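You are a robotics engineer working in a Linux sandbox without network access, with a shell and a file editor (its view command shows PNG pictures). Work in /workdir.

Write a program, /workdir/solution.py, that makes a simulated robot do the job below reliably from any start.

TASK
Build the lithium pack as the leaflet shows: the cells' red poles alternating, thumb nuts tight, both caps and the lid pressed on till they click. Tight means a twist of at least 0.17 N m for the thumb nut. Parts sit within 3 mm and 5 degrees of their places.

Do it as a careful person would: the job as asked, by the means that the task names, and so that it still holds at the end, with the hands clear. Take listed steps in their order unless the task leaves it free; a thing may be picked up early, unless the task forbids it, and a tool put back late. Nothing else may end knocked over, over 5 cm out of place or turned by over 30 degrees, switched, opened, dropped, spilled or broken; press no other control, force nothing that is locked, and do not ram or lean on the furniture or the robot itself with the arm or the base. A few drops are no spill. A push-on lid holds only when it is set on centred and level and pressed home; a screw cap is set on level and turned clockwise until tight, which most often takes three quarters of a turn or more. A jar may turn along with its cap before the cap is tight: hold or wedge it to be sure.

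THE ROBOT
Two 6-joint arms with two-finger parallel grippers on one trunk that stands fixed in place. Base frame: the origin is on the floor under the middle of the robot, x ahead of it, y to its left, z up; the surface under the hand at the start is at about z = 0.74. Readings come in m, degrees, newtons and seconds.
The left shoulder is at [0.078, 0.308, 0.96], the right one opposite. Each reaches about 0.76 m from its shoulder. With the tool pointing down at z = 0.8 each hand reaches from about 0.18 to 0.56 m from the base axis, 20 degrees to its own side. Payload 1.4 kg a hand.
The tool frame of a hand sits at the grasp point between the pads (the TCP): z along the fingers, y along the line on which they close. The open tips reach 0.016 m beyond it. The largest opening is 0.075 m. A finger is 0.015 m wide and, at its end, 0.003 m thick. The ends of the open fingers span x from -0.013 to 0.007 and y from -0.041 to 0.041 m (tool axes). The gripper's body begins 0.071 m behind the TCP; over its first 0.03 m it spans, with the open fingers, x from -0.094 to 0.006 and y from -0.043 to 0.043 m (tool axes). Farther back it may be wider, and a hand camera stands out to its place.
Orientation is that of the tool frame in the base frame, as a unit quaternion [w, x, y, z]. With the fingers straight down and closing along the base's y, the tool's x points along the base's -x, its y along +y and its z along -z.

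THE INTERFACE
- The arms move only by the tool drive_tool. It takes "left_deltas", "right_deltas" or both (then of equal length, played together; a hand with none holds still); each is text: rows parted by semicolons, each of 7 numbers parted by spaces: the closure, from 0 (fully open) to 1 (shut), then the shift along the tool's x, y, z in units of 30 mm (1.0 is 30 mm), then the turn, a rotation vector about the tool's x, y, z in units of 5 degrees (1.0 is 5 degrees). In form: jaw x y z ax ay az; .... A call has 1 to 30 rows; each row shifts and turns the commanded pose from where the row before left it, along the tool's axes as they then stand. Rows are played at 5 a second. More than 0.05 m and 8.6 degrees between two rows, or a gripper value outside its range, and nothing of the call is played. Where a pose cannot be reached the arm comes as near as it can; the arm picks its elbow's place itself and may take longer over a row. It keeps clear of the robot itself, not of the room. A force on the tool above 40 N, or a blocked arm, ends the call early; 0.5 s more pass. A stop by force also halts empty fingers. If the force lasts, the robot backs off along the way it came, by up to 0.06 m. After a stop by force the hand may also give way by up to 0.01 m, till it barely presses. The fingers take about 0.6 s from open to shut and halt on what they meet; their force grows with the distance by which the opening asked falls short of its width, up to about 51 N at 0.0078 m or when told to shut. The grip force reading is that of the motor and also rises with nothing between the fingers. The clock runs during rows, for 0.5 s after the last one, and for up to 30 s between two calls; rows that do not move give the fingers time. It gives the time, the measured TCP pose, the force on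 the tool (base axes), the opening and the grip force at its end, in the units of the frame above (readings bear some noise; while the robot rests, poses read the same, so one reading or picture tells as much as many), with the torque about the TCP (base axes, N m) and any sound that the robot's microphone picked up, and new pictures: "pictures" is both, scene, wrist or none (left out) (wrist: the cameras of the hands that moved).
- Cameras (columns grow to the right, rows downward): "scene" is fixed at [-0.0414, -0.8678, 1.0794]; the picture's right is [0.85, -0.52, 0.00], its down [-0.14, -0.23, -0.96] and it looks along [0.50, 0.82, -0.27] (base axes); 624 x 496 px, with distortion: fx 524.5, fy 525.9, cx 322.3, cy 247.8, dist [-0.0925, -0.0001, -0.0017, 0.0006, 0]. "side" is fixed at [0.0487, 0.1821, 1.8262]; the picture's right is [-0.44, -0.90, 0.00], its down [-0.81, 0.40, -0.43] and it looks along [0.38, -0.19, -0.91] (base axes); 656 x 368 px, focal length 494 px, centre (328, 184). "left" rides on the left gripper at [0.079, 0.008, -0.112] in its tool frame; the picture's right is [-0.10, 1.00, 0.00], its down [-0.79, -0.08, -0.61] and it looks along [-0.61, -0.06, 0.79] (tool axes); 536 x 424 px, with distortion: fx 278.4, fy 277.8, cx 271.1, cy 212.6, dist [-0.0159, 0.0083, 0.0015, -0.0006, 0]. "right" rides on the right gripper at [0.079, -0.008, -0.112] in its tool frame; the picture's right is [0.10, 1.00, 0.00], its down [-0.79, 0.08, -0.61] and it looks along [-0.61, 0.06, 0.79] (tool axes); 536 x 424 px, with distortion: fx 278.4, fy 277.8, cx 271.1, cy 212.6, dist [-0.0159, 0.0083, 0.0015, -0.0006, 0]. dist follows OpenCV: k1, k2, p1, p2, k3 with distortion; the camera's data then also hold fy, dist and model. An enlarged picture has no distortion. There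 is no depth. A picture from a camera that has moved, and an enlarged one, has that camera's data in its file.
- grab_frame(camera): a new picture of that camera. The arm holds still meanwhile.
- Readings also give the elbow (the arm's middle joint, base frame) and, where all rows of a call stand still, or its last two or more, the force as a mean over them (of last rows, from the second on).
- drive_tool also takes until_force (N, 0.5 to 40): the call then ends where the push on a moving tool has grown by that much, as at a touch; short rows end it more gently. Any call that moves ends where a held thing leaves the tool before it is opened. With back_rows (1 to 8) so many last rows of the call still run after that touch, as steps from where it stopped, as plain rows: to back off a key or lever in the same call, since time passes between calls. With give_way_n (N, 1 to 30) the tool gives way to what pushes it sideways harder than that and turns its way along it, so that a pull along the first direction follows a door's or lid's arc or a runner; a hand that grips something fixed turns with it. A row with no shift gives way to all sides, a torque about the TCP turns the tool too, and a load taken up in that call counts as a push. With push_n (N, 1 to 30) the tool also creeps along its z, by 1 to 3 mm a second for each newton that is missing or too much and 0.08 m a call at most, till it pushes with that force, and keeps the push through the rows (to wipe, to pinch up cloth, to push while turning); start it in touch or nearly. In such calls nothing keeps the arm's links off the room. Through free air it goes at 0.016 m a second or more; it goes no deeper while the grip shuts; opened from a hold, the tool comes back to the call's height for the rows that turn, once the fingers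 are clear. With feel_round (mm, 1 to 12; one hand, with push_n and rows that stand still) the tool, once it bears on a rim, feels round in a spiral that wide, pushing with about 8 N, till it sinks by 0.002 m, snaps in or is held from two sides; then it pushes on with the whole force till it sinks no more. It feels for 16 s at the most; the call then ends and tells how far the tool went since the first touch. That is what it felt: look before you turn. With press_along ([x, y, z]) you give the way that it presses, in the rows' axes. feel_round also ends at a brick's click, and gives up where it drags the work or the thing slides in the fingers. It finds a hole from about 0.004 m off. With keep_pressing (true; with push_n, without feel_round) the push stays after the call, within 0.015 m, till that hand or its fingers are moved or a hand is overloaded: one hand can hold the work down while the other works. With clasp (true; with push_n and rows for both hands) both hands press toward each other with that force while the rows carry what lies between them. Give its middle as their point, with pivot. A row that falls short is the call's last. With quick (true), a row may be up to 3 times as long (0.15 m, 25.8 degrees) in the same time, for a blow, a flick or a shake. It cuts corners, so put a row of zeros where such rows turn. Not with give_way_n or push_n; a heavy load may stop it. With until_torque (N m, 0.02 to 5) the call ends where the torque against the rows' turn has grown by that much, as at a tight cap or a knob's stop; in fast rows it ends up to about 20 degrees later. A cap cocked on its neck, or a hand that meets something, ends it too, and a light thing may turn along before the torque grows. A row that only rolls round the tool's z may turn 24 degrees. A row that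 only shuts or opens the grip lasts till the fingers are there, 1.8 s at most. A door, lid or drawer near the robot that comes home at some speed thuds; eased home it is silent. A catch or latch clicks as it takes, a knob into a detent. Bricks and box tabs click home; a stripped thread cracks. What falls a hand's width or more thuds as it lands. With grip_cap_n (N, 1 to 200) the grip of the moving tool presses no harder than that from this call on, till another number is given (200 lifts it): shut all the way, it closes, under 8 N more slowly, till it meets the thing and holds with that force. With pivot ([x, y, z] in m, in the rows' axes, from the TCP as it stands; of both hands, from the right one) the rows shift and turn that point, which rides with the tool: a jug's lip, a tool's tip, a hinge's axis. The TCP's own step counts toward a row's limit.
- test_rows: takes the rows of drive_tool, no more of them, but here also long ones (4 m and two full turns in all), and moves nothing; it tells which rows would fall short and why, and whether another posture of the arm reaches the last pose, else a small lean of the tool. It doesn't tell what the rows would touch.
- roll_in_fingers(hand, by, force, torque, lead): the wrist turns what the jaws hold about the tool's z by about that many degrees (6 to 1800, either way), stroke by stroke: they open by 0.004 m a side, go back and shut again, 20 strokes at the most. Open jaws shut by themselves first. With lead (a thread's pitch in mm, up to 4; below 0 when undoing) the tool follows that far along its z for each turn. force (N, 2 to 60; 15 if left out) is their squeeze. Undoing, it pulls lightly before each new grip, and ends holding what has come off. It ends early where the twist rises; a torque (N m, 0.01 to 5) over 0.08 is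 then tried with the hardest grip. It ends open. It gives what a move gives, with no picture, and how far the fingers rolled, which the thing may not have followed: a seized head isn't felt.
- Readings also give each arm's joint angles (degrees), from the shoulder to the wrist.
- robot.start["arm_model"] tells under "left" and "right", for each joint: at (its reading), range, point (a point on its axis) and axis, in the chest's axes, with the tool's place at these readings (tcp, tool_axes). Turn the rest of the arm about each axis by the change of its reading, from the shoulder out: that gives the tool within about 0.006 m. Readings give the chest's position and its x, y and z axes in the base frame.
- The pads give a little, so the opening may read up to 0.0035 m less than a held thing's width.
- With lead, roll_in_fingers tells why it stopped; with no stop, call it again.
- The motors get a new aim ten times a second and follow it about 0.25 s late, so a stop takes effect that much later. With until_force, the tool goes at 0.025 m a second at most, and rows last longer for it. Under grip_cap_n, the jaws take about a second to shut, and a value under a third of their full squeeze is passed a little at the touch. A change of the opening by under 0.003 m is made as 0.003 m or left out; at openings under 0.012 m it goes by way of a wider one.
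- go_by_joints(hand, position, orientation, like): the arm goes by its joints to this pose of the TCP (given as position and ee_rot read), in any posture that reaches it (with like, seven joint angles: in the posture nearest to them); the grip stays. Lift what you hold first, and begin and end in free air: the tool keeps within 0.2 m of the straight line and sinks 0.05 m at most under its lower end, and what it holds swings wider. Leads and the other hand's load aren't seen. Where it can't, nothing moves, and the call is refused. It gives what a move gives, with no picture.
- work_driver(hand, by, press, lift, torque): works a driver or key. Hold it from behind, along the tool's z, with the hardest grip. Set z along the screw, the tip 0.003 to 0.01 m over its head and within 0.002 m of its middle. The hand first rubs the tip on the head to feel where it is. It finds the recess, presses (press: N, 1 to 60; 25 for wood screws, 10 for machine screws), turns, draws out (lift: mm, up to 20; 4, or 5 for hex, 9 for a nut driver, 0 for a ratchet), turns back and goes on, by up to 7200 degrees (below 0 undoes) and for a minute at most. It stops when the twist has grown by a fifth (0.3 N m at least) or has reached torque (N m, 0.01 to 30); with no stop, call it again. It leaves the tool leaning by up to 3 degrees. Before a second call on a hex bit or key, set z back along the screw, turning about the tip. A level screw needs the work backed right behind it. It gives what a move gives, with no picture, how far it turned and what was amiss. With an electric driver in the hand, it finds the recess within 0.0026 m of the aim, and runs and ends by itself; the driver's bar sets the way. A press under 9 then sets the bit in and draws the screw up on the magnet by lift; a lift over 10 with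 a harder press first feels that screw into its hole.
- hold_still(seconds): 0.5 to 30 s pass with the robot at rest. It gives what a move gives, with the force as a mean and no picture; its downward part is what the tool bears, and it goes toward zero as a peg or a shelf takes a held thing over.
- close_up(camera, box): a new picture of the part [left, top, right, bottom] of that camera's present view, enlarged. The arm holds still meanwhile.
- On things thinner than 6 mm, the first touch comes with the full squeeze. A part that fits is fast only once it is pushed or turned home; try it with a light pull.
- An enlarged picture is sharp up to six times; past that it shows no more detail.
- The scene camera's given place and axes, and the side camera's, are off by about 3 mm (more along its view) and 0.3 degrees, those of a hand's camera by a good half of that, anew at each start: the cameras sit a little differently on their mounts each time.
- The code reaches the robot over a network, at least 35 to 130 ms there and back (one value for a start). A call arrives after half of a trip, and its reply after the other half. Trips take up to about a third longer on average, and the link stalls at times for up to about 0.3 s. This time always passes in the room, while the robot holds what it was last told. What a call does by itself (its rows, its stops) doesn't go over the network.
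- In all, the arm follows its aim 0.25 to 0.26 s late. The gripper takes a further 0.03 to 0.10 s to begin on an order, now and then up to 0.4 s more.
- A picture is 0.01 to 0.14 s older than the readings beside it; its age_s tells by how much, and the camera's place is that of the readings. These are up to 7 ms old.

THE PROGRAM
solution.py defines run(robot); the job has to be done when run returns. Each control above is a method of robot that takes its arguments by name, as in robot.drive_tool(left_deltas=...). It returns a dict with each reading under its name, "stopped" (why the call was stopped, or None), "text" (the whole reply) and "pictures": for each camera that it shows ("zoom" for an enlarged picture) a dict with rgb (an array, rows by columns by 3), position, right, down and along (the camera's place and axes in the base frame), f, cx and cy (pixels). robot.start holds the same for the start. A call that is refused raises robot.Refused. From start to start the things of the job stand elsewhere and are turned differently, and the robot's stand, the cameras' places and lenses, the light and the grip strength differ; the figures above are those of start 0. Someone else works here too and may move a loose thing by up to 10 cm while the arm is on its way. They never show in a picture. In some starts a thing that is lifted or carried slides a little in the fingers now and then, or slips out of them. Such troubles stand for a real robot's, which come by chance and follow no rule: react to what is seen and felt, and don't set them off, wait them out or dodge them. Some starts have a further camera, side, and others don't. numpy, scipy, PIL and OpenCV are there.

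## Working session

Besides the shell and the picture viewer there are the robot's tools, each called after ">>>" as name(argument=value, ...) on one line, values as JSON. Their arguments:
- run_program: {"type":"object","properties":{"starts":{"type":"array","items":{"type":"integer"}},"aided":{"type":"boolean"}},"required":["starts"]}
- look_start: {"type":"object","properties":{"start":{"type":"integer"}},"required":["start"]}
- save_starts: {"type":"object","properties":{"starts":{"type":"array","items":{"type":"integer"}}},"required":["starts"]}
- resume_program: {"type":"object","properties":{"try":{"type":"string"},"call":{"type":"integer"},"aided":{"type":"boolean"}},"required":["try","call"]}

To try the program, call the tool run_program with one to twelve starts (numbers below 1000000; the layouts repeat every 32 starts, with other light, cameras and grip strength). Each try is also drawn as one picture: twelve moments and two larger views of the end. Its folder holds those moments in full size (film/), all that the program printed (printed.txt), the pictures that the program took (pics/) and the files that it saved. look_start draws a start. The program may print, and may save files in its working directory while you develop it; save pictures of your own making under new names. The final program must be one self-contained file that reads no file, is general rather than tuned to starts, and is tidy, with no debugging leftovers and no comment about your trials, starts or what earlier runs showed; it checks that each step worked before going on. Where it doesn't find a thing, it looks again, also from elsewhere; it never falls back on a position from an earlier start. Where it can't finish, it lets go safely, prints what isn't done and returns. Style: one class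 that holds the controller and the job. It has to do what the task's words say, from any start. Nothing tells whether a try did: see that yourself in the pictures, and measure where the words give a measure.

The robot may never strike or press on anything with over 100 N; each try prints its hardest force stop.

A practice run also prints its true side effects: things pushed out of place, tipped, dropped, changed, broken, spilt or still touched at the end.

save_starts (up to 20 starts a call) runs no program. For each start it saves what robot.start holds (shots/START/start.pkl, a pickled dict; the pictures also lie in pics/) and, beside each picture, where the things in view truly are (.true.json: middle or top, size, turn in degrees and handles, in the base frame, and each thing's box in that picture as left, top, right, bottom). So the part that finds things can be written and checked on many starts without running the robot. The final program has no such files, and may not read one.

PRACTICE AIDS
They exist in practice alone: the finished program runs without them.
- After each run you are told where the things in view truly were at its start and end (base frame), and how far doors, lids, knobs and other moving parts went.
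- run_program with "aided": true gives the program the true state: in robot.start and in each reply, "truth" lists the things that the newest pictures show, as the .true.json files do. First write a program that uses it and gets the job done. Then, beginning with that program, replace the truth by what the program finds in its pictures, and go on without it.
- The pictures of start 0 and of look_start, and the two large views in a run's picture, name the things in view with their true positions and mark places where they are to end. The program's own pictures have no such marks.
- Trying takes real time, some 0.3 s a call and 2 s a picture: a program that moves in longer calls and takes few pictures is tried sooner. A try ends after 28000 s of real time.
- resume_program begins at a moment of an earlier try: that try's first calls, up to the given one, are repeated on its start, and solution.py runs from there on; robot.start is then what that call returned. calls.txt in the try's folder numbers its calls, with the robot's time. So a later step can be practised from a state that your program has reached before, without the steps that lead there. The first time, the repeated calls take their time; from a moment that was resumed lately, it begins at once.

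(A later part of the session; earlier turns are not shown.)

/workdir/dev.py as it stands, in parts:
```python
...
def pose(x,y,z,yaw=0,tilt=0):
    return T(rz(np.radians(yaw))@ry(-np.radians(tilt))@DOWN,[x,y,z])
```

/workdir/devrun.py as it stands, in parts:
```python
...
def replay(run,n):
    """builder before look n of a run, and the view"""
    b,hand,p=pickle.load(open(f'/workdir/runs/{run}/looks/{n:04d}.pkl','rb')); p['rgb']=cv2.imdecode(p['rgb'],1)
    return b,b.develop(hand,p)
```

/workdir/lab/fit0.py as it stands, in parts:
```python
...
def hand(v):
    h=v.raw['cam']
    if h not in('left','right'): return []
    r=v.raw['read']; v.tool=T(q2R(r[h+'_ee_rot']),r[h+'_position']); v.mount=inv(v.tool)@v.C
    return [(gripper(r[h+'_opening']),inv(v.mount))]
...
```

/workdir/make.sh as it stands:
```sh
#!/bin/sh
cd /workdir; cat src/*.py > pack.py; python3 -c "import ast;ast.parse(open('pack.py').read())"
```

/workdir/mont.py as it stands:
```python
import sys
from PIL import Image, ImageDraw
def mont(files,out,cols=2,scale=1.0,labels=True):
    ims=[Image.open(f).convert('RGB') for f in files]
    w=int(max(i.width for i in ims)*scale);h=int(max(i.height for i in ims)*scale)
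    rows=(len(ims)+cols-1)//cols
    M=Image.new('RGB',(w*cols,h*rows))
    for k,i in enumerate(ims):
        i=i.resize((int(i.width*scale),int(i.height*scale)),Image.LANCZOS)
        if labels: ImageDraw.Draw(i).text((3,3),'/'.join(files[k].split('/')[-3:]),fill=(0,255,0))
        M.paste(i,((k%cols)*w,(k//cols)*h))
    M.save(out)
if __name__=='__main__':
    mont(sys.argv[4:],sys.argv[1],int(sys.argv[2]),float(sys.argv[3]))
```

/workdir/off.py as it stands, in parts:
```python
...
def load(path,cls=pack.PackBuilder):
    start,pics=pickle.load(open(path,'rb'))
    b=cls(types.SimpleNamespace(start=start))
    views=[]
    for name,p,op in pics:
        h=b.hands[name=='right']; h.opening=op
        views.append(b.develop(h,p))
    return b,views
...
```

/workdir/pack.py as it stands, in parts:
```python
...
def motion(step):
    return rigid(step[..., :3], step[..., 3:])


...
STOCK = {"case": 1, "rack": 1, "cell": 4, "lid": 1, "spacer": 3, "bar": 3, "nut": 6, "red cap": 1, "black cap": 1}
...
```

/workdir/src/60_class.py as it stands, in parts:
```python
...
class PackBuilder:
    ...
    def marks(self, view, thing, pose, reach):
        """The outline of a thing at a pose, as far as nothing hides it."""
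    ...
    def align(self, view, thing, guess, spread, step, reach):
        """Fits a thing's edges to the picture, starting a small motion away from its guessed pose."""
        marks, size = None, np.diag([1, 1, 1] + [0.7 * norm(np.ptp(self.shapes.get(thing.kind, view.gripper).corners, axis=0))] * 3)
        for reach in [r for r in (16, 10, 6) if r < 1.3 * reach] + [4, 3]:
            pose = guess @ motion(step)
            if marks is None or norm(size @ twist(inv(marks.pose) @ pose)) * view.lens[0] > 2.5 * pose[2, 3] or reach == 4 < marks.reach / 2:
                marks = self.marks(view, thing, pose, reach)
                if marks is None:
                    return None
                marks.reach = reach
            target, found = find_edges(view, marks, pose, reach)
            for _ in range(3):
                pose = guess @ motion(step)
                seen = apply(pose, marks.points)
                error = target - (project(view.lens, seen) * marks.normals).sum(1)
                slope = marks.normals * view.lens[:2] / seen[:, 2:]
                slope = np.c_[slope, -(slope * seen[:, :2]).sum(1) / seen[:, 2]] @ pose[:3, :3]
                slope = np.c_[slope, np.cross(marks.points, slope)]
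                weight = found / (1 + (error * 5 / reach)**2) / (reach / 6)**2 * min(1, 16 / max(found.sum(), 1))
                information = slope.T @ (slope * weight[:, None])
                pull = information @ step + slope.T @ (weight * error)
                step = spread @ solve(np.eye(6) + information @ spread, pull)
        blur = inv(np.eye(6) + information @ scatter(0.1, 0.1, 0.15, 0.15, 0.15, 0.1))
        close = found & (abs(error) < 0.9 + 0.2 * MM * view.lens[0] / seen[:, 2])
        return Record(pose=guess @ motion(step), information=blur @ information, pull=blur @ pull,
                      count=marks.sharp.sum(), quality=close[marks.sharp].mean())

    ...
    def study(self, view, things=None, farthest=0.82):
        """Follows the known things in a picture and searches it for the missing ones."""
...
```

```bash
cd /workdir && cat src/80_job.py src/90_run.py; cat devrun.py; cat lg.sh sl.sh; cat solution.py
```

```text
    # ------------------------------------------------------------ looking again

    def look_at(self, point):
        """Takes a picture of a point from a viewpoint chosen by chance among the easy ones."""
        yaws, tilts, ranges = np.array(list(product(np.arange(-90, 91, 30) * DEG, np.arange(0, 46, 15) * DEG, (0.24, 0.3, 0.36)))).T
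        views = []
        for hand in self.hands:
            x, y, _ = point - hand.base
            poses = (planar(*point, np.arctan2(y, x) + yaws) @ rigid(turn=-tilts[:, None] * Y) @ DOWN
                     @ rigid(-hand.mount[:3, 3] - np.outer(ranges, (-0.3, 0, 0.95))))
            good = (leeway(self.reach(hand, poses)) > 3 * DEG) & (self.clearance(poses, hand_balls(WIDEST)) > 0.03) & (poses[:, 2, 3] > TABLE + 0.15)
            costs = 6 * ranges + tilts + 4 * norm(poses[:, :3, 3] - hand.pose[:3, 3], axis=1) + self.dice.uniform(0, 1.5, len(poses))
            views += [Record(cost=cost, hand=hand, pose=pose) for cost, pose in zip(costs[good], poses[good])]
        if views:
            best = min(views, key=by_cost)
            self.employ(best.hand)
            self.set_jaws(best.hand, WIDEST)
            self.travel(best.hand, best.pose)
            return self.look(best.hand)

    def search(self, rounds, wanted):
        """Looks for the missing things: where they were last seen, behind the tall ones, and all over the table."""
        (near, right), (_, left) = self.table
        for _ in range(rounds):
            spots = [thing.pose[:2, 3] for thing in wanted if not thing.known and thing.pose[0, 3] > 0.1]
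            spots += [lid.pose[:2, 3] + (0.06, 0) for lid in self.loose("lid")]
            spots += [(near + x, y) for x in (0.33, 0.1) for y in np.linspace(right, left, 5)]
            for spot in spots:
                if all(thing.known for thing in wanted):
                    return
                self.look_at(np.r_[spot + self.dice.normal(0, 0.02, 2), TABLE])

    def forget(self, thing):
        thing.pose, thing.parent, thing.known = self.world(thing), None, False
        for seat in self.seats:
            if seat.part is thing:
                seat.part, seat.done = None, False

    def watch(self, hand, thing):
        """Takes a picture in which a thing has to show, unless it is hidden."""
        for _ in range(2):
            self.look(hand)
            if thing.known and not thing.misses:
                return
        if thing.parent is None:
            self.forget(thing)
        raise RuntimeError(f"the {thing.kind} is not where it should be")

    def line_up(self, hand, thing, target, slack, point=np.eye(4)):
        """Nudges and looks in turn until the tool is at a pose that depends on what is seen."""
        for _ in range(4):
            self.settle(hand, target(), slack, point)
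            self.watch(hand, thing)
            if self.near(hand, target(), 1.3 * slack, point):
                return

    # ------------------------------------------------------------ taking and putting

    def take(self, move):
        """Grips a thing, having made sure by sight that it is still there and the fingers are free."""
        hand, thing, grip = move.hand, move.thing, GRIPS[move.thing.kind]
        width, skew, planned = grip.widths[move.grasp], twist(inv(move.take) @ move.skew @ move.take), self.world(thing)
        opening = WIDEST if norm(skew) > 0.01 else width + 2 * grip.gap

        def grasp(height=0.0):
            return raised(self.world(thing) @ move.skew @ move.take, height)

        self.employ(hand)
        self.set_jaws(hand, opening)
        self.travel(hand, grasp(grip.bite + LIFT))
        self.watch(hand, thing)
        shift = twist(inv(planned) @ self.world(thing))
        if norm(shift[:3]) > 0.015 or abs(shift[5]) > 10 * DEG or self.clearance(grasp()[None], hand_balls(opening), [thing])[0] < -MM:
            raise RuntimeError(f"things have moved round the {thing.kind}")
        self.line_up(hand, thing, lambda: grasp(grip.bite + 0.006), 1.5 * MM)
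        self.glide(hand, grasp())
        self.line_up(hand, thing, grasp, 1.2 * MM)
        self.set_jaws(hand, 0)
        if not width - 0.005 < hand.opening < width + 0.003 + 0.05 * norm(skew[3:]):
            self.set_jaws(hand, opening)
            self.glide(hand, grasp(grip.bite + LIFT))
            raise RuntimeError(f"the fingers missed the {thing.kind}")
        tool = self.world(thing) @ move.take
        if norm(skew) > 0.01:
            self.attach(thing, hand, inv(move.take), adjoint(move.take) @ (scatter(3, 1, 3, 2, 3, 2) + np.outer(skew, skew) / 9) @ adjoint(move.take).T)
        else:
            frame = inv(self.world(thing)) @ hand.pose
            kept = np.array([1, 0, 1, 0, 1, thing.kind in ROUND])
            self.hand_over(thing, hand, inv(move.take), kept, scatter(0.3, 0.2, 0.3, 0.4, 0.5, 0.3), move.take)
        hand.held, thing.grasp = thing, move.grasp
        for seat in self.seats:
            if seat.part is thing:
                seat.part = None

    def lift(self, hand):
        hand.weight = GRIPS[hand.held.kind].weight
        start = self.tool_at(hand, hand.wanted)
        self.glide(hand, raised(start, GRIPS[hand.held.kind].bite + LIFT))
        self.watch(hand, hand.held)

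    def release(self, hand, parent):
        """Lets the held thing's weight down and opens the fingers."""
        thing, grip = hand.held, GRIPS[hand.held.kind]
        if hand.weight:
            self.bear(hand, 0.0)
        level = (inv(parent.pose) if parent else np.eye(4)) @ self.world(thing)
        level = planar(*level[:2, 3], level[2, 3] if parent else TABLE, heading(level))
        self.set_jaws(hand, grip.widths[thing.grasp] + 2 * grip.gap)
        self.hand_over(thing, parent, level, np.array([1, 1, parent is not None, 0, 0, 1]), scatter(0.6, 0.6, 0.6 * bool(parent), 0.3, 0.3, 1))
        hand.held = None

    def withdraw(self, hand, thing):
        """Draws the open fingers clear of a thing and sees that it stays."""
        self.glide(hand, raised(hand.pose, GRIPS[thing.kind].bite + LIFT))
        self.watch(hand, thing)

    def set_down(self, move):
        """Puts the held thing on a free spot of the table."""
        hand, thing = move.hand, move.thing
        spot = move.spot @ move.put @ inv(GRIPS[thing.kind].poses[move.grasp])
        spot = spot @ self.turn_of(thing)
        self.travel(hand, raised(spot, 0.025) @ inv(thing.pose))
        self.watch(hand, thing)
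        if any(apart(thing.kind, spot, other.kind, self.world(other)) < 0.005 for other in self.others(thing)):
            raise RuntimeError("the spot on the table is taken")
        self.settle(hand, raised(spot, 0.006) @ inv(thing.pose), 3 * MM, thing.pose)
        self.glide(hand, raised(spot, -0.002) @ inv(thing.pose), 0.005)
        self.release(hand, None)
        self.withdraw(hand, thing)

    @staticmethod
    def turn_of(thing):
        """Which of its like-looking turns a thing has in the fingers."""
        grip = GRIPS[thing.kind]
        turn = heading(grip.poses[thing.grasp] @ thing.pose)
        return planar(0, 0, 0, turn if thing.kind in ROUND else np.round(turn / np.pi) * np.pi)

    def insert(self, move, seat):
        """Lines the held part up over its seat and lowers it in."""
        hand, part, grip = move.hand, move.thing, GRIPS[seat.kind]
        turn = move.put @ inv(grip.poses[move.grasp])

        def tool(height):
            return raised(self.case.pose @ self.goal(seat) @ turn @ self.turn_of(part), height) @ inv(part.pose)

        def height():
            return (inv(self.case.pose) @ self.world(part) - seat.pose)[2, 3]

        self.travel(hand, tool(grip.rise))
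        self.watch(hand, self.case)
        for _ in range(5):
            self.line_up(hand, part, lambda: tool(grip.entry + 0.004), 0.6 * MM, part.pose)
            self.glide(hand, tool(max(grip.entry - 0.015, -0.004)), 0.005)
            if height() < grip.entry - 0.003:
                break
            self.watch(hand, part)
        else:
            raise RuntimeError(f"the {part.kind} does not go in")
        self.glide(hand, tool(-0.003))
        seat.part = part
        self.fasten(hand, seat)
        self.withdraw(hand, part)
        seat.done = True

    def fasten(self, hand, seat):
        if seat.kind == "nut":
            return self.tighten(hand, seat.part)
        if seat.kind in CLICKING:
            self.press_home(hand, seat.part)
        self.release(hand, self.case)

    def press_home(self, hand, part):
        """Presses ever harder until the part clicks."""
        for force in (8, 14, 20, 25, 30):
            reply = self.bear(hand, -force)
            self.robot.log(force, reply[hand.name + "_force"], reply[hand.name + "_moment"], (inv(self.case.pose) @ self.world(part))[:3, 3] / MM)
            self.look(hand)
            self.robot.log(twist(inv(self.case.pose) @ self.world(part)) / np.repeat([MM, DEG], 3))
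            if "heard" in reply["text"]:
                return

    def swing(self, hand, nut, tool, sense, widest, **options):
        """Turns the tool round a nut, clockwise for sense 1, as far as the arm can follow."""
        axis = rigid(self.world(nut)[:3, 3])
        tools = axis @ planar(0, 0, 0, -sense * np.arange(0, widest, 4) * DEG) @ inv(axis) @ tool
        path = self.reach(hand, tools)
        free = (leeway(path) > min(5 * DEG, leeway(path[0]) - DEG)) & (self.clearance(tools, hand_balls(hand.opening), [nut]) > -MM)
        return self.follow(hand, path[:2 + np.r_[free[2:], False].argmin()], **options)

    def tighten(self, hand, nut):
        """Screws a nut down stroke by stroke, until two strokes in a row end at the twist that makes it tight."""
        stops = 0

        def grasp():
            return planar(*self.world(nut)[:3, 3], heading(self.tool_at(hand, hand.wanted) @ inv(ON_NUT))) @ ON_NUT

        for _ in range(24):
            stopped = self.swing(hand, nut, self.tool_at(hand, hand.wanted), 1, 250, until_torque=TIGHT)["stopped"]
            stops = stops + 1 if stopped else 0
            self.robot.log("J6 %.0f" % (hand.joints[5] / DEG), self.robot.last[hand.name + "_moment"], nut.pose[:3, 3] / MM)
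            if hand.held:
                self.release(hand, self.case)
            else:
                self.set_jaws(hand, GRIPS["nut"].widths[0] + 2 * GRIPS["nut"].gap)
            self.loosen(nut, scatter(0, 0, 0.7, 0, 0, 0))
            if stops == 2:
                return
            self.swing(hand, nut, grasp(), -1, 60 if stops else 250)
            self.line_up(hand, nut, grasp, 1.5 * MM)
            self.set_jaws(hand, 0)
        raise RuntimeError("the nut does not get tight")

    # ------------------------------------------------------------ the job

    def carry(self, move):
        if not move.hand.held:
            self.take(move)
            self.lift(move.hand)

    def slide_case(self, move):
        hand = move.hand
        self.take(move)
        start = self.world(self.case)
        self.follow(hand, self.reach(hand, move.spot @ inv(move.spot[0]) @ start @ inv(self.case.pose)), 0.012)
        self.release(hand, None)
        self.withdraw(hand, self.case)

    def bring_case(self):
        """One step towards having the case where the hands reach all its seats; True once it is there."""
        move = self.plan_case()
        if move is None:
            return True
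        if not move.blockers:
            return self.slide_case(move)
        for thing in move.blockers:
            self.shift(self.relay(thing, keep_off=[("case", pose, 0.04) for pose in move.spot]))

    def shift(self, move):
        if np.isinf(move.cost):
            raise RuntimeError("there is no free spot in reach")
        self.carry(move)
        self.set_down(move)

    def fill(self, seat):
        """One step towards filling a seat; True once it is filled."""
        move = self.plan(seat)
        if move is None:
            for part in self.loose(seat.kind):
                self.forget(part)
            self.search(1, self.of_kind(seat.kind))
        elif move.spot is None:
            self.carry(move)
            self.insert(move, seat)
        else:
            self.shift(move)
        return seat.done

    def recover(self):
        """Empties the hands after a mishap, and looks for what is lost."""
        for hand in self.hands:
            thing = hand.held
            if thing:
                self.drive(hand, np.zeros((2, 6)))
                if hand.opening < GRIPS[thing.kind].widths[thing.grasp] - 0.005:
                    hand.held, hand.weight = None, 0.0
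                    self.forget(thing)
                    self.give_in(hand)
                elif thing is self.case:
                    self.release(hand, None)
                    self.withdraw(hand, thing)
                else:
                    self.shift(self.relay(thing))
        self.search(1, [thing for thing in self.things if not thing.known and thing.pose[0, 3] > 0.1])

    def persist(self, step, *arguments):
        """Repeats a step until it reports success, with a recovery after each mishap."""
        trouble = None
        for _ in range(10):
            try:
                if trouble:
                    self.recover()
                trouble = None
                if step(*arguments):
                    return
            except RuntimeError as error:
                trouble = error
        raise RuntimeError(trouble or "a part is missing or out of reach")

    def build(self):
        self.survey()
        self.search(1, self.things)
        self.persist(self.bring_case)
        for seat in self.seats:
            self.persist(self.fill, seat)

def run(robot):
    PackBuilder(robot).build()
"""development wrapper: logs, overlays, snapshots"""
import os; os.environ['OPENBLAS_NUM_THREADS']='1'
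import sys, pickle, json, time, traceback, functools
import numpy as np, cv2
cv2.setNumThreads(1)
import pack
from pack import *
np.set_printoptions(precision=1,suppress=True,linewidth=200)
U=np.repeat([MM,DEG],3)
class Proxy:
    def __init__(s,robot,n=0):
        s.r=robot; s.n=n; s.start=robot.start; s.Refused=robot.Refused; s.t=robot.start.get('time',0); s.f=open('log.txt','a'); s.depth=0; s.last=None
    def log(s,*a):
        print(f'{s.n:4d} {s.t:6.1f}','  '*s.depth,*a,file=s.f,flush=True)
    def __getattr__(s,name):
        fn=getattr(s.r,name)
        def call(**k):
            s.n+=1
            r=fn(**k); s.t=r.get('time',s.t); s.last=r
            txt=[l for l in r.get('text','').split('\n') if l and not l.startswith(('time','left_','right_','chest','left joints allow','right joints allow'))]
            if name not in('grab_frame','close_up') and (txt or r.get('stopped')): s.log('!',name,{a:b for a,b in k.items() if 'deltas' not in a},r.get('stopped'),txt, [a for a in r if 'sound' in a])
            return r
        return call
def brief(a):
    if isinstance(a,Record):
        if hasattr(a,'name'): return a.name
        if hasattr(a,'take'): return f'[{a.hand.name} {a.thing.name} tilt {GRIPS[a.thing.kind].tilts[a.grasp]} cost {a.cost:.1f} skew {twist(a.skew)[3:]/DEG} spot {None if a.spot is None else np.round(a.spot.reshape(-1,4,4)[-1,:2,3],3).tolist()}]'
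    if isinstance(a,(int,float,str)): return f'{a:.4g}' if isinstance(a,float) else str(a)
    return ''
def traced(name):
    def f(s,*a,**k):
        s.robot.log(name,*[brief(x) for x in a]); s.robot.depth+=1
        try: return getattr(PackBuilder,name)(s,*a,**k)
        except RuntimeError as e:
            if not getattr(e,'told',0): s.robot.log('TROUBLE',e); e.told=1
            raise
        finally: s.robot.depth-=1
    return f
def overlay(b,view,scale=1.5):
    img=cv2.resize(view.raw,None,fx=scale,fy=scale,interpolation=cv2.INTER_CUBIC).copy()
    for t in b.others():
        pose=inv(view.hand.camera)@b.world(t)
        if pose[2,3]<0.02 or pose[2,3]>0.45: continue
        m=b.marks(view,t,pose,1)
        if m is None: continue
        px=(project(view.lens,apply(pose,m.points))+0.5)*scale-0.5
        col=(0,255,0) if t in view.seen else (255,0,255)
        for (x,y),s in zip(px,m.sharp):
            cv2.circle(img,(int(round(x*16)),int(round(y*16))),10 if s else 4,col if s else (0,200,255),-1,cv2.LINE_AA,4)
    return img
SHAPES={}
class Dev(PackBuilder):
    draw=True
    keep=True
    def __getstate__(s): return {k:v for k,v in s.__dict__.items() if k not in('robot','shapes','skins')}
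    def __setstate__(s,d):
        s.__dict__.update(d); s.robot=None
        if not SHAPES: SHAPES.update(shapes={kind: assemble(solids) for kind, solids in SOLIDS.items()},skins={kind: skin(solids) for kind, solids in SOLIDS.items()})
        s.__dict__.update(SHAPES)
    def develop(s,hand,p):
        if s.keep and s.robot:
            os.makedirs('looks',exist_ok=True); q=dict(p); q['rgb']=cv2.imencode('.png',p['rgb'])[1]
            pickle.dump((s,hand,q),open(f'looks/{s.robot.n:04d}.pkl','wb'))
        return super().develop(hand,p)
    def snap(s,tag):
        pickle.dump(s,open(f'state_{s.robot.n}.pkl','wb')); s.robot.log('SNAP',tag)
    def fill(s,seat):
        s.snap(seat.name); return traced('fill')(s,seat)
    def bring_case(s):
        s.snap('case'); return traced('bring_case')(s)
    def insert(s,move,seat):
        s.pending=(move,seat); s.snap('insert'); s.pending=None; return traced('insert')(s,move,seat)
    def fasten(s,hand,seat):
        s.pending=(hand,seat); s.snap('fasten'); s.pending=None; return traced('fasten')(s,hand,seat)
    def look(s,hand,*a,**k):
        t0=time.process_time(); v=super().look(hand,*a,**k)
        held=hand.held
        s.robot.log('look',hand.name,'cpu %.1f'%(time.process_time()-t0),'seen',' '.join(t.name.replace(' ','') for t in v.seen),'| missed',[t.name for t in s.things if t.misses or not t.known],
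                    ('in hand %s'%(twist(held.pose@inv(s.turn_of(held))@GRIPS[held.kind].poses[held.grasp])/U) if held else ''))
        if s.draw:
            os.makedirs('ov',exist_ok=True); cv2.imwrite(f'ov/{s.robot.n:04d}.jpg',overlay(s,v)[:int(330*1.5),:,::-1])
        return v
    def glide(s,hand,pose,*a,**k):
        r=super().glide(hand,pose,*a,**k)
        p=hand.held.pose if hand.held else np.eye(4)
        s.robot.log('glide miss',(hand.pose@p-pose@p)[:3,3]/MM,twist(inv(pose)@hand.pose)[3:]/DEG,'F',np.array(r[hand.name+'_force']),'z %.1f'%((hand.pose@p)[2,3]/MM-740))
        return r
    def set_jaws(s,hand,o):
        r=super().set_jaws(hand,o); s.robot.log('jaws %.1f -> %.1f'%(o/MM,hand.opening/MM),r[hand.name+'_gripper_force']); return r
    def withdraw(s,hand,t):
        traced('withdraw')(s,hand,t)
        seat=[x for x in s.seats if x.part is t]
        if seat: s.robot.log('PLACED',t.name,'off seat',(t.pose-seat[0].pose)[:3,3]/MM,'yaw %.1f'%(heading(t.pose)/DEG),'tilt %.1f'%(np.arccos(min(1,t.pose[2,2]))/DEG))
for name in 'recover survey search look_at take lift set_down slide_case line_up travel bear release'.split():
    setattr(Dev,name,traced(name))
def start(robot,resume=None):
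    if resume:
        b=pickle.load(open(resume,'rb')); b.robot=Proxy(robot,int(resume.split('_')[-1][:-4]))
    else: b=Dev(Proxy(robot))
    return b
def guarded(b,fn):
    try: fn()
    except Exception:
        b.robot.log(traceback.format_exc()); print(traceback.format_exc()[-300:])
    b.snap('end')
def replay(run,n):
    """builder before look n of a run, and the view"""
    b,hand,p=pickle.load(open(f'/workdir/runs/{run}/looks/{n:04d}.pkl','rb')); p['rgb']=cv2.imdecode(p['rgb'],1)
    return b,b.develop(hand,p)
#!/bin/sh
# lg.sh run from to
grep -v "travel\|SNAP\|^ *File\|^    [a-z~]\|^ *[~^]" /workdir/runs/$1/log.txt | sed 's/  */ /g; s/| missed \[\]//; s/glide miss/g/; s/ cpu [0-9.]* seen//; s/ skew \[0. 0. 0.\]//; s/ spot None//' | awk -v a=${2:-0} -v b=${3:-99999} '($1+0>0){n=$1+0} n>=a && n<=b' | cut -c1-${4:-170}
#!/bin/sh
# short log: sl.sh run from to
./lg.sh $1 ${2:-0} ${3:-99999} 400 | grep -v " g \[\|line_up\|bear\| jaws\| release\| withdraw\| lift \| look \(left\|right\)\|look_at" | sed "s/; the commanded pose is now the measured one//g; s/\['stop.*//; s/(the readings are from after the stop)//" | cut -c1-${4:-170}
import sys; sys.path.insert(0,'/workdir')
import devrun, numpy as np
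from pack import *
def run(robot):
    b=devrun.start(robot,'/workdir/runs/021_start2/state_122.pkl'); L=b.robot.log
    def job():
        h=b.hands[1]; lid=b.things[6]
        L(robot.start['text'])
        L(lid.pose[:3,3]/MM,heading(lid.pose)/DEG,h.pose[:3,3]/MM)
        b.look(h)
        L(lid.pose[:3,3]/MM,heading(lid.pose)/DEG,h.pose[:3,3]/MM)
        b.look(h)
        L(lid.pose[:3,3]/MM,heading(lid.pose)/DEG,h.pose[:3,3]/MM)
        robot.grab_frame(camera='scene')
    devrun.guarded(b,job)
```

```bash
cd /workdir; ls runs; cat t22.py
```

```text
002_start0
003_start0
004_start12
004_start14
004_start2
005_start0
006_start14
006_start2
006_start4
007_start14
008_start14
008_start46
009_start0
009_start1
010_start2
010_start3
010_start4
010_start5
010_start6
010_start7
010_start8
011_start10
011_start11
011_start12
011_start13
011_start14
011_start15
011_start9
012_start10
012_start11
012_start4
013_start4
014_start4
015_start4
016_start4
017_start4
018_start4
019_start4
020_start4
021_start0
021_start1
021_start2
021_start3
022_start2
022_start5
022_start6
023_start2
"""offline: plan the whole job on made surveys"""
from off import *
from multiprocessing import Pool
def desc(m):
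    t=np.degrees(np.arccos(-m.take[2,2]))
    return f'{m.hand.name[0]}{t:.0f}'+(str(np.round(twist(m.skew)[4:]/DEG)) if norm(twist(m.skew))>0.01 else '')
def one(k):
    b,_=pickle.load(open(f'tmp/made{k}.pkl','rb')); out=[f'{k}: case ({b.case.pose[0,3]:.2f},{b.case.pose[1,3]:.2f},{yaw(b.case.pose):.0f})']; t0=time.time()
    out.append('stay %.0f'%b.convenience(b.case.pose[None])[0])
    m=b.plan_case()
    if m:
        p=m.spot[-1]; d=twist(inv(b.case.pose)@p)
        out.append(f'-> ({p[0,3]:.2f},{p[1,3]:.2f},{yaw(p):.0f}) d={norm(d[:2])*1000:.0f} a={d[5]/DEG:.0f} {desc(m)} cost {b.convenience(p[None])[0]:.0f} blockers {[t.kind for t in m.blockers]}')
        for t in m.blockers:
            r=b.relay(t,keep_off=[('case',w,0.03) for w in m.spot])
            if np.isfinite(r.cost): t.pose=r.spot
            else: out.append('STUCK '+t.name)
        b.case.pose=p
    out.append('t=%.0f\n   '%(time.time()-t0))
    for seat in b.seats:
        s=seat.kind[:3]+':'
        for n in range(4):
            m=b.plan(seat)
            if m is None:
                ps=b.loose(seat.kind)
                s+='FAIL'+str([np.round(b.world(p)[:2,3],2).tolist()+[round(yaw(b.world(p)))] for p in ps])
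                if ps: seat.part=ps[0]; ps[0].parent=b.case; ps[0].pose=b.goal(seat); seat.done=True
                break
            if m.spot is None:
                seat.part=m.thing; m.thing.parent=b.case; m.thing.pose=b.goal(seat); seat.done=True; s+=desc(m); break
            m.thing.parent=None; m.thing.pose=m.spot@m.put@inv(m.take); s+=('' if m.thing.kind==seat.kind else m.thing.kind)+desc(m)+'>'
        out.append(s)
    return ' '.join(out)+' t=%.0f'%(time.time()-t0)
if __name__=='__main__':
    with Pool(2) as pool:
        for r in pool.imap(one,[int(a) for a in sys.argv[1:]] or range(16)): print(r,flush=True)
```

View /workdir/start0/pics/000_side.png

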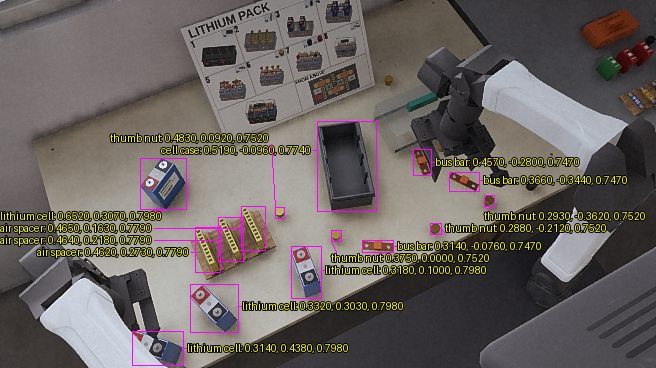

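```bash
cd /workdir && grep -h " ! " runs/01[5-9]*/log.txt runs/02*/log.txt | sed 's/^ *[0-9]* *[0-9.]* *//' | sed 's/[0-9][0-9.]*/N/g' | sort | uniq -c | sort -rn | cut -c1-420 | head -20; free -m; du -sh runs; df -h /workdir | tail -1
```

```text
     12 ! drive_tool {} None ['stops so far: N, the hardest at N N'] []
      5 ! drive_tool {} stopped in row N (right hand): the arm was blocked; the commanded pose is now the measured one ['stops so far: N', 'stopped in row N (right hand): the arm was blocked; the commanded pose is now the measured one'] []
      5 ! drive_tool {} None ['stops so far: N'] []
      4 ! drive_tool {} stopped in row N (right hand): the arm was blocked; the commanded pose is now the measured one ['stops so far: N, the hardest at N N', 'stopped in row N (right hand): the arm was blocked; the commanded pose is now the measured one'] []
      4 ! drive_tool {} None ['heard: snap'] []
      2 ! roll_in_fingers {'hand': 'left', 'by': N, 'force': N, 'torque': N, 'lead': N} the jaws are shut, and hold nothing ['fingers rolled: N', 'strokes: N', 'stopped: the jaws are shut, and hold nothing'] []
      2 ! drive_tool {} stopped in row N (right hand): the force on the tool passed its limit at N N (the readings are from after the stop); the commanded pose is now the measured one ['stops so far: N, the hardest at N N', 'stopped in row N (right hand): the force on the tool passed its limit at N N (the readings are from after the stop); the commanded pose is now the measured one'] []
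      2 ! drive_tool {'until_torque': N} stopped in row N (left hand): the torque grew by the amount asked; the commanded pose is now the measured one ['stopped in row N (left hand): the torque grew by the amount asked; the commanded pose is now the measured one'] []
      1 ! roll_in_fingers {'hand': 'left', 'by': N, 'force': N, 'torque': N, 'lead': N} the grip shut on nothing ['fingers rolled: N', 'strokes: N', 'stopped: the grip shut on nothing'] []
      1 ! roll_in_fingers {'hand': 'left', 'by': N, 'force': N, 'torque': N, 'lead': N} None ['fingers rolled: N', 'strokes: N'] []
      1 ! drive_tool {} stopped in row N (right hand): the held thing left the tool; the commanded pose is now the measured one ['stopped in row N (right hand): the held thing left the tool; the commanded pose is now the measured one'] []
      1 ! drive_tool {} stopped in row N (left hand): the held thing left the tool; the commanded pose is now the measured one ['heard: thud', 'stopped in row N (left hand): the held thing left the tool; the commanded pose is now the measured one'] []
      1 ! drive_tool {} None ['left hand out of reach, approached as far as the arm can: row N (row N: joint N at its end (N is at the shoulder); short by N m and N degrees)'] []
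               total        used        free      shared  buff/cache   available
Mem:            3984         315        3474          13         419        3668
Swap:              0           0           0
1.4G	runs
/dev/vda        252G  3.0G   79G   4% /
```

```bash
cd /workdir && cat off.py | head -60; ls runs/021_start0 runs/021_start0/looks | head -40; for r in runs/0*; do n=$(ls $r/looks 2>/dev/null | wc -l); [ $n -gt 0 ] && echo $r $n; done
```

```text
"""offline helpers: run make_out on saved surveys, draw overlays"""
import os; os.environ['OPENBLAS_NUM_THREADS']='1'
import sys, pickle, json, time, glob, types
sys.path.insert(0,'/workdir')
import numpy as np, cv2, pack
from pack import *
from PIL import Image
KIND={'cell case':'case','lithium cell':'cell','air spacer':'spacer','bus bar':'bar','thumb nut':'nut'}
def truth(k):
    t=json.load(open(f'/workdir/shots/{k%32}/pics/000_scene.true.json'))
    return t
def load(path,cls=pack.PackBuilder):
    start,pics=pickle.load(open(path,'rb'))
    b=cls(types.SimpleNamespace(start=start))
    views=[]
    for name,p,op in pics:
        h=b.hands[name=='right']; h.opening=op
        views.append(b.develop(h,p))
    return b,views
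def overlay(b,view,scale=1.5,prep=True,things=None):
    if prep: b.prepare(view)
    img=cv2.resize(view.raw,None,fx=scale,fy=scale,interpolation=cv2.INTER_CUBIC).copy()
    fingers=Record(name="fingers", kind="fingers", parent=view.hand, pose=np.eye(4), columns=None)
    for t in (things or b.others())+[fingers]:
        pose=inv(view.hand.camera)@b.world(t)
        if pose[2,3]<0.02: continue
        m=b.marks(view,t,pose,1)
        if m is None: continue
        px=(project(view.lens,apply(pose,m.points))+0.5)*scale-0.5
        col=(0,255,0) if t in view.seen else (255,0,255)
        for (x,y),s in zip(px,m.sharp):
            cv2.circle(img,(int(round(x*16)),int(round(y*16))),10 if s else 4,col if s else (0,200,255),-1,cv2.LINE_AA,4)
    return img
def sheet(imgs,cols,path):
    h=max(i.shape[0] for i in imgs); w=max(i.shape[1] for i in imgs)
    rows=-(-len(imgs)//cols); out=np.zeros((rows*h,cols*w,3),np.uint8)
    for n,i in enumerate(imgs):
        out[n//cols*h:n//cols*h+i.shape[0],n%cols*w:n%cols*w+i.shape[1]]=i
    Image.fromarray(out).save(path)
def yaw(p): return np.degrees(np.arctan2(p[1,0],p[0,0]))
def report(b,k,verbose=True):
    T=truth(k)['things']; out=[]; worst=0
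    for t in b.things:
        if not t.known: out.append(f'{t.name}:MISSING'); continue
        p=b.world(t); c=[x for x in T if KIND.get(x['name'])==t.kind]
        if not c: out.append(f'{t.name}:({p[0,3]:.3f},{p[1,3]:.3f},{yaw(p):.0f})'); continue
        x=min(c,key=lambda x:norm(np.array(x['centre'][:2])-p[:2,3])); d=(p[:2,3]-x['centre'][:2])*1000
        per=180 if t.kind in('bar','spacer') else 360
        dy=0 if t.kind=='nut' else (yaw(p)-x['yaw']+per/2)%per-per/2
        if norm(d)>25: out.append(f'{t.name}:?({p[0,3]:.3f},{p[1,3]:.3f})')
        elif verbose or norm(d)>5 or abs(dy)>3: out.append(f'{t.name}:[{d[0]:.0f},{d[1]:.0f},{dy:.0f}]')
    return ' '.join(out)
def surveys():
    return sorted(glob.glob('/workdir/runs/*/survey.pkl'),key=lambda p:int(p.split('start')[1].split('/')[0]))
def number(path): return int(path.split('start')[1].split('/')[0])
def score(b,k):
    """errors after removing a common planar motion"""
    T=truth(k)['things']; pairs=[]; out=[]
    for t in b.things:
        if not t.known: out.append(f'NO:{t.name}'); continue
runs/021_start0:
calls.txt
film
film.png
log.txt
looks
ov
pics
printed.txt
solution.py
state_112.pkl
state_125.pkl
state_141.pkl
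state_155.pkl
state_167.pkl
state_180.pkl
state_28.pkl
state_49.pkl
state_63.pkl
state_78.pkl
state_94.pkl

runs/021_start0/looks:
0004.pkl
0006.pkl
0008.pkl
0010.pkl
0012.pkl
0014.pkl
0017.pkl
0019.pkl
0021.pkl
0023.pkl
0025.pkl
0027.pkl
0031.pkl
0034.pkl
0039.pkl
0042.pkl
0044.pkl
runs/014_start4 76
runs/015_start4 4
runs/016_start4 53
runs/017_start4 14
runs/018_start4 7
runs/019_start4 63
runs/020_start4 7
runs/021_start0 60
runs/021_start1 27
runs/021_start2 41
runs/021_start3 42
runs/023_start2 2
```

```bash
cd /workdir && python3 - <<'EOF'
import re
p='src/60_class.py'; s=open(p).read()
s=s.replace("""        return Record(pose=guess @ motion(step), information=blur @ information, pull=blur @ pull,
                      count=marks.sharp.sum(), quality=close[marks.sharp].mean())""",
"""        telling = np.square(slope[:, :3] / norm(slope[:, :3], axis=1)[:, None]) * marks.sharp[:, None]
        return Record(pose=guess @ motion(step), information=blur @ information, pull=blur @ pull, count=marks.sharp.sum(),
                      quality=close[marks.sharp].mean(), weakest=((close @ telling + 1) / (telling.sum(0) + 1)).min())""")
open(p,'w').write(s)
EOF
./make.sh; cat > t35.py <<'EOF'
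"""distribution of fit qualities over saved looks"""
import sys,glob,devrun,pickle
from devrun import *
from multiprocessing import Pool
def one(a):
    run,n=a
    try: b,v=replay(run,n)
    except Exception as e: return []
    if v.hand.white is None: return []
    out=[]; al=b.align
    def align(view,thing,*a):
        f=al(view,thing,*a)
        if f and thing.kind!='fingers': out.append((run,n,thing.name,thing.kind,f.count,f.quality,f.weakest,f.pose[2,3]))
        return f
    b.align=align
    b.study(v)
    return out
if __name__=='__main__':
    jobs=[(r,int(f[-8:-4])) for r in sys.argv[1:] for f in sorted(glob.glob(f'runs/{r}/looks/*.pkl'))]
    with Pool(2) as p: R=sum(p.map(one,jobs),[])
    pickle.dump(R,open('tmp/q.pkl','wb'))
    for kind in STOCK:
        q=np.array([r[4:] for r in R if r[3]==kind and r[5]>0.45 and r[4]>=10])
        if len(q): print(kind,len(q),'quality pct',np.percentile(q[:,1],[1,5,25,50]).round(2).tolist(),'weakest',np.percentile(q[:,2],[0,1,5,25,50]).round(2).tolist())
    for r in R:
        if r[5]>0.45 and r[4]>=10 and r[6]<0.3: print(r[0],r[1],r[2],r[4],'%.2f %.2f %.2f'%r[5:])
EOF
time python3 t35.py 016_start4 019_start4 021_start0 021_start2 021_start3 023_start2
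```

```text
case 162 quality pct [0.48, 0.56, 0.75, 0.85] weakest [0.03, 0.17, 0.38, 0.67, 0.78]
rack 60 quality pct [0.57, 0.64, 0.71, 0.84] weakest [0.39, 0.44, 0.51, 0.65, 0.76]
cell 277 quality pct [0.47, 0.61, 0.7, 0.78] weakest [0.4, 0.48, 0.51, 0.62, 0.71]
lid 92 quality pct [0.52, 0.55, 0.89, 0.97] weakest [0.3, 0.31, 0.54, 0.82, 0.94]
spacer 96 quality pct [0.46, 0.53, 0.71, 0.9] weakest [0.25, 0.31, 0.46, 0.65, 0.82]
bar 240 quality pct [0.61, 0.66, 0.77, 0.83] weakest [0.44, 0.5, 0.59, 0.7, 0.76]
nut 387 quality pct [0.59, 0.67, 0.9, 0.96] weakest [0.43, 0.47, 0.62, 0.86, 0.94]
red cap 36 quality pct [0.71, 0.79, 1.0, 1.0] weakest [0.63, 0.68, 0.78, 1.0, 1.0]
black cap 24 quality pct [0.48, 0.48, 0.95, 1.0] weakest [0.46, 0.46, 0.47, 0.9, 1.0]
016_start4 404 spacer 8 12 0.50 0.25 0.21
021_start0 94 case 0 321 0.50 0.09 0.22
021_start0 100 case 0 365 0.56 0.03 0.21
021_start0 118 case 0 358 0.47 0.29 0.21
021_start0 122 case 0 178 0.59 0.23 0.20
real	0m17.861s
user	0m30.843s
sys	0m0.544s
```

```bash
cd /workdir && ./lg.sh 021_start0 80 130 200; python3 mont.py tmp/m.png 2 0.8 runs/021_start0/ov/0094.jpg runs/021_start0/ov/0100.jpg runs/021_start0/ov/0118.jpg runs/021_start0/ov/0122.jpg; ./lg.sh 023_start2 0 999 200 | tail -5;  python3 - <<'EOF'
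import pickle
for r in pickle.load(open('/workdir/tmp/q.pkl','rb')):
    if r[3]=='lid' and r[0].startswith(('023','021_start2')): print(r[:3],r[4],'%.2f %.2f %.2f'%r[5:])
EOF
```

```text
 80 130.7 jaws 24.0 -> 23.8 0.0
 82 135.4 look right nut13 bar10 cell3 case0  
 82 135.4 line_up right case 0 0.0015
 83 136.3 g [ 3.2 -1.7 2. ] [ 0.4 -0.2 0.2] F [-1.2 -0.2 1.5] z 92.0
 84 137.2 g [-1.7 -1. -2.2] [-0.2 0.2 -0.1] F [-8.4 -4.9 -0.5] z 87.8
 85 137.9 g [1.2 0.7 2.5] [ 0.3 -0.2 -0.1] F [-2.4 -2.3 0.2] z 92.6
 86 138.7 g [-0.8 -0. 0. ] [-0.2 0. -0.1] F [-3. -2.5 -0.7] z 90.1
 87 138.7 look right nut13 bar10 cell3 case0  
 88 140.0 g [-0.2 -0.3 1.1] [-0.1 -0. -0.1] F [-2.4 -1.4 1. ] z 65.2
 88 140.0 line_up right case 0 0.0012
 89 140.0 look right bar10 cell3 case0  
 90 141.1 jaws 0.0 -> 7.8 50.6
 91 142.3 release right 
 92 143.2 jaws 24.0 -> 23.7 0.1
 92 143.2 withdraw right case 0
 93 144.6 g [-2. -0.9 -4.2] [-0.7 0.4 0.1] F [-0.4 -0.6 -1.2] z 91.0
 94 144.6 look right bar10 case0  
 94 144.6 bring_case
 94 144.6 slide_case [right case 0 tilt 0 cost 0.0 spot [0.368, -0.116]]
 94 144.6 take [right case 0 tilt 0 cost 0.0 spot [0.368, -0.116]]
 95 147.5 jaws 24.0 -> 23.7 0.0
 97 148.2 look right bar10 case0  
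 97 148.2 line_up right case 0 0.0015
 98 149.2 g [ 0.2 -0.3 3.1] [ 0.3 -0.2 -0. ] F [ 1.6 1.2 -0.1] z 93.0
 99 150.0 g [-0.8 -0.9 -0.3] [ 0. -0. 0.] F [-1.6 -1.3 -0.2] z 89.7
 100 150.0 look right bar10 case0  
 101 151.3 g [1.1 1.2 2.2] [ 0.3 -0.1 0. ] F [-3.4 -1.9 1.1] z 66.1
 101 151.3 line_up right case 0 0.0012
 102 152.2 g [-1.3 -0.4 -1.8] [-0.1 0.1 0. ] F [-8.1 -5.2 -0.1] z 62.0
 103 152.9 g [-0.8 -0.2 -0.7] [-0.1 0.1 0. ] F [-5.7 -3.6 0.5] z 63.2
 104 152.9 look right bar10 case0  
 105 153.8 g [-1.6 1.1 1.2] [ 0.2 0.1 -0.5] F [-9.3 -5.5 0.2] z 65.0
 106 154.6 g [ 0.1 0.9 -0.2] [-0.1 -0.3 -0.2] F [-2. -1.4 0. ] z 63.7
 107 154.6 look right bar10 case0  
 108 155.7 jaws 0.0 -> 7.8 51.0
 109 156.7 release right 
 110 157.6 jaws 24.0 -> 23.8 0.1
 110 157.6 withdraw right case 0
 111 158.9 g [-0.8 -1.5 -6.5] [-0.8 0.5 0. ] F [-0.1 0.4 -0.3] z 88.3
 112 158.9 look right bar10 case0  
 112 158.9 bring_case
 112 158.9 slide_case [right case 0 tilt 0 cost 0.0 spot [0.374, -0.122]]
 112 158.9 take [right case 0 tilt 0 cost 0.0 spot [0.374, -0.122]]
 113 162.0 jaws 24.0 -> 23.8 0.0
 115 162.8 look right bar10 case0  
 115 162.8 line_up right case 0 0.0015
 116 163.7 g [ 0.1 -0. 1.5] [0.3 0. 0.2] F [1. 0.1 0.3] z 91.6
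 117 163.7 look right bar10 | missed ['case 0'] 
 118 163.7 look right bar10 case0  
 119 165.3 g [0.5 0.8 4.2] [ 0.6 -0.2 0.2] F [1.4 1.4 0.4] z 68.3
 119 165.3 line_up right case 0 0.0012
 120 166.0 g [-0.4 0.5 -0.1] [-0. -0. -0.4] F [-7.7 -3.8 -1.1] z 64.0
 121 166.0 look right bar10 | missed ['case 0'] 
 122 166.0 look right bar10 | missed ['case 0'] 
 122 166.0 TROUBLE the case is not where it should be
 122 166.0 recover
 122 166.0 search 1 
 122 166.0 look_at 
 123 167.8 jaws 75.0 -> 74.9 0.1
 125 173.0 look right nut17 nut16 nut13 bar12 lid6 case0  
 125 173.0 bring_case
 125 173.0 slide_case [left case 0 tilt 0 cost 0.0 spot [0.373, -0.116]]
 125 173.0 take [left case 0 tilt 0 cost 0.0 spot [0.373, -0.116]]
 127 179.4 jaws 24.0 -> 23.8 0.1
 129 184.6 look left nut16 bar12 lid6 case0  
 129 184.6 line_up left case 0 0.0015
 130 185.5 g [ 1.3 -0.2 2. ] [-0.2 -0.2 -0.3] F [-1.9 3.5 0.9] z 92.2
 122 158.7 [ 705.9 -285.5 740.3] -155.3726057388907 [ 684.9 -326.3 888. ]
 123 158.7 look right lid6  
 123 158.7 [ 705.8 -286.3 740.2] -155.38975164800843 [ 680. -323.8 877.6]
 124 158.7 look right lid6  
 124 158.7 [ 705.7 -286.2 740.2] -155.39206541491563 [ 677.9 -323.7 873.2]
('021_start2', 40, 'lid 6') 73 0.99 0.96 0.47
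('021_start2', 43, 'lid 6') 88 0.94 0.94 0.45
('021_start2', 45, 'lid 6') 81 1.00 1.00 0.44
('021_start2', 48, 'lid 6') 68 0.97 0.97 0.42
('021_start2', 53, 'lid 6') 75 1.00 1.00 0.45
('021_start2', 56, 'lid 6') 90 0.94 0.94 0.45
('021_start2', 59, 'lid 6') 78 1.00 1.00 0.44
('021_start2', 61, 'lid 6') 68 0.99 0.99 0.42
('021_start2', 66, 'lid 6') 66 0.97 0.97 0.42
('021_start2', 71, 'lid 6') 72 0.99 0.98 0.45
('021_start2', 74, 'lid 6') 86 0.95 0.95 0.44
('021_start2', 76, 'lid 6') 80 0.99 0.99 0.44
('021_start2', 78, 'lid 6') 68 0.97 0.97 0.42
('021_start2', 83, 'lid 6') 77 0.95 0.95 0.45
('021_start2', 86, 'lid 6') 86 0.97 0.96 0.44
('021_start2', 88, 'lid 6') 80 0.96 0.96 0.43
('021_start2', 90, 'lid 6') 69 0.96 0.96 0.41
('021_start2', 95, 'lid 6') 67 0.97 0.82 0.47
('021_start2', 110, 'lid 6') 79 0.99 0.99 0.45
('021_start2', 112, 'lid 6') 79 1.00 1.00 0.45
('021_start2', 114, 'lid 6') 66 0.97 0.97 0.43
('023_start2', 123, 'lid 6') 252 0.52 0.30 0.22
('023_start2', 124, 'lid 6') 256 0.50 0.31 0.22
```

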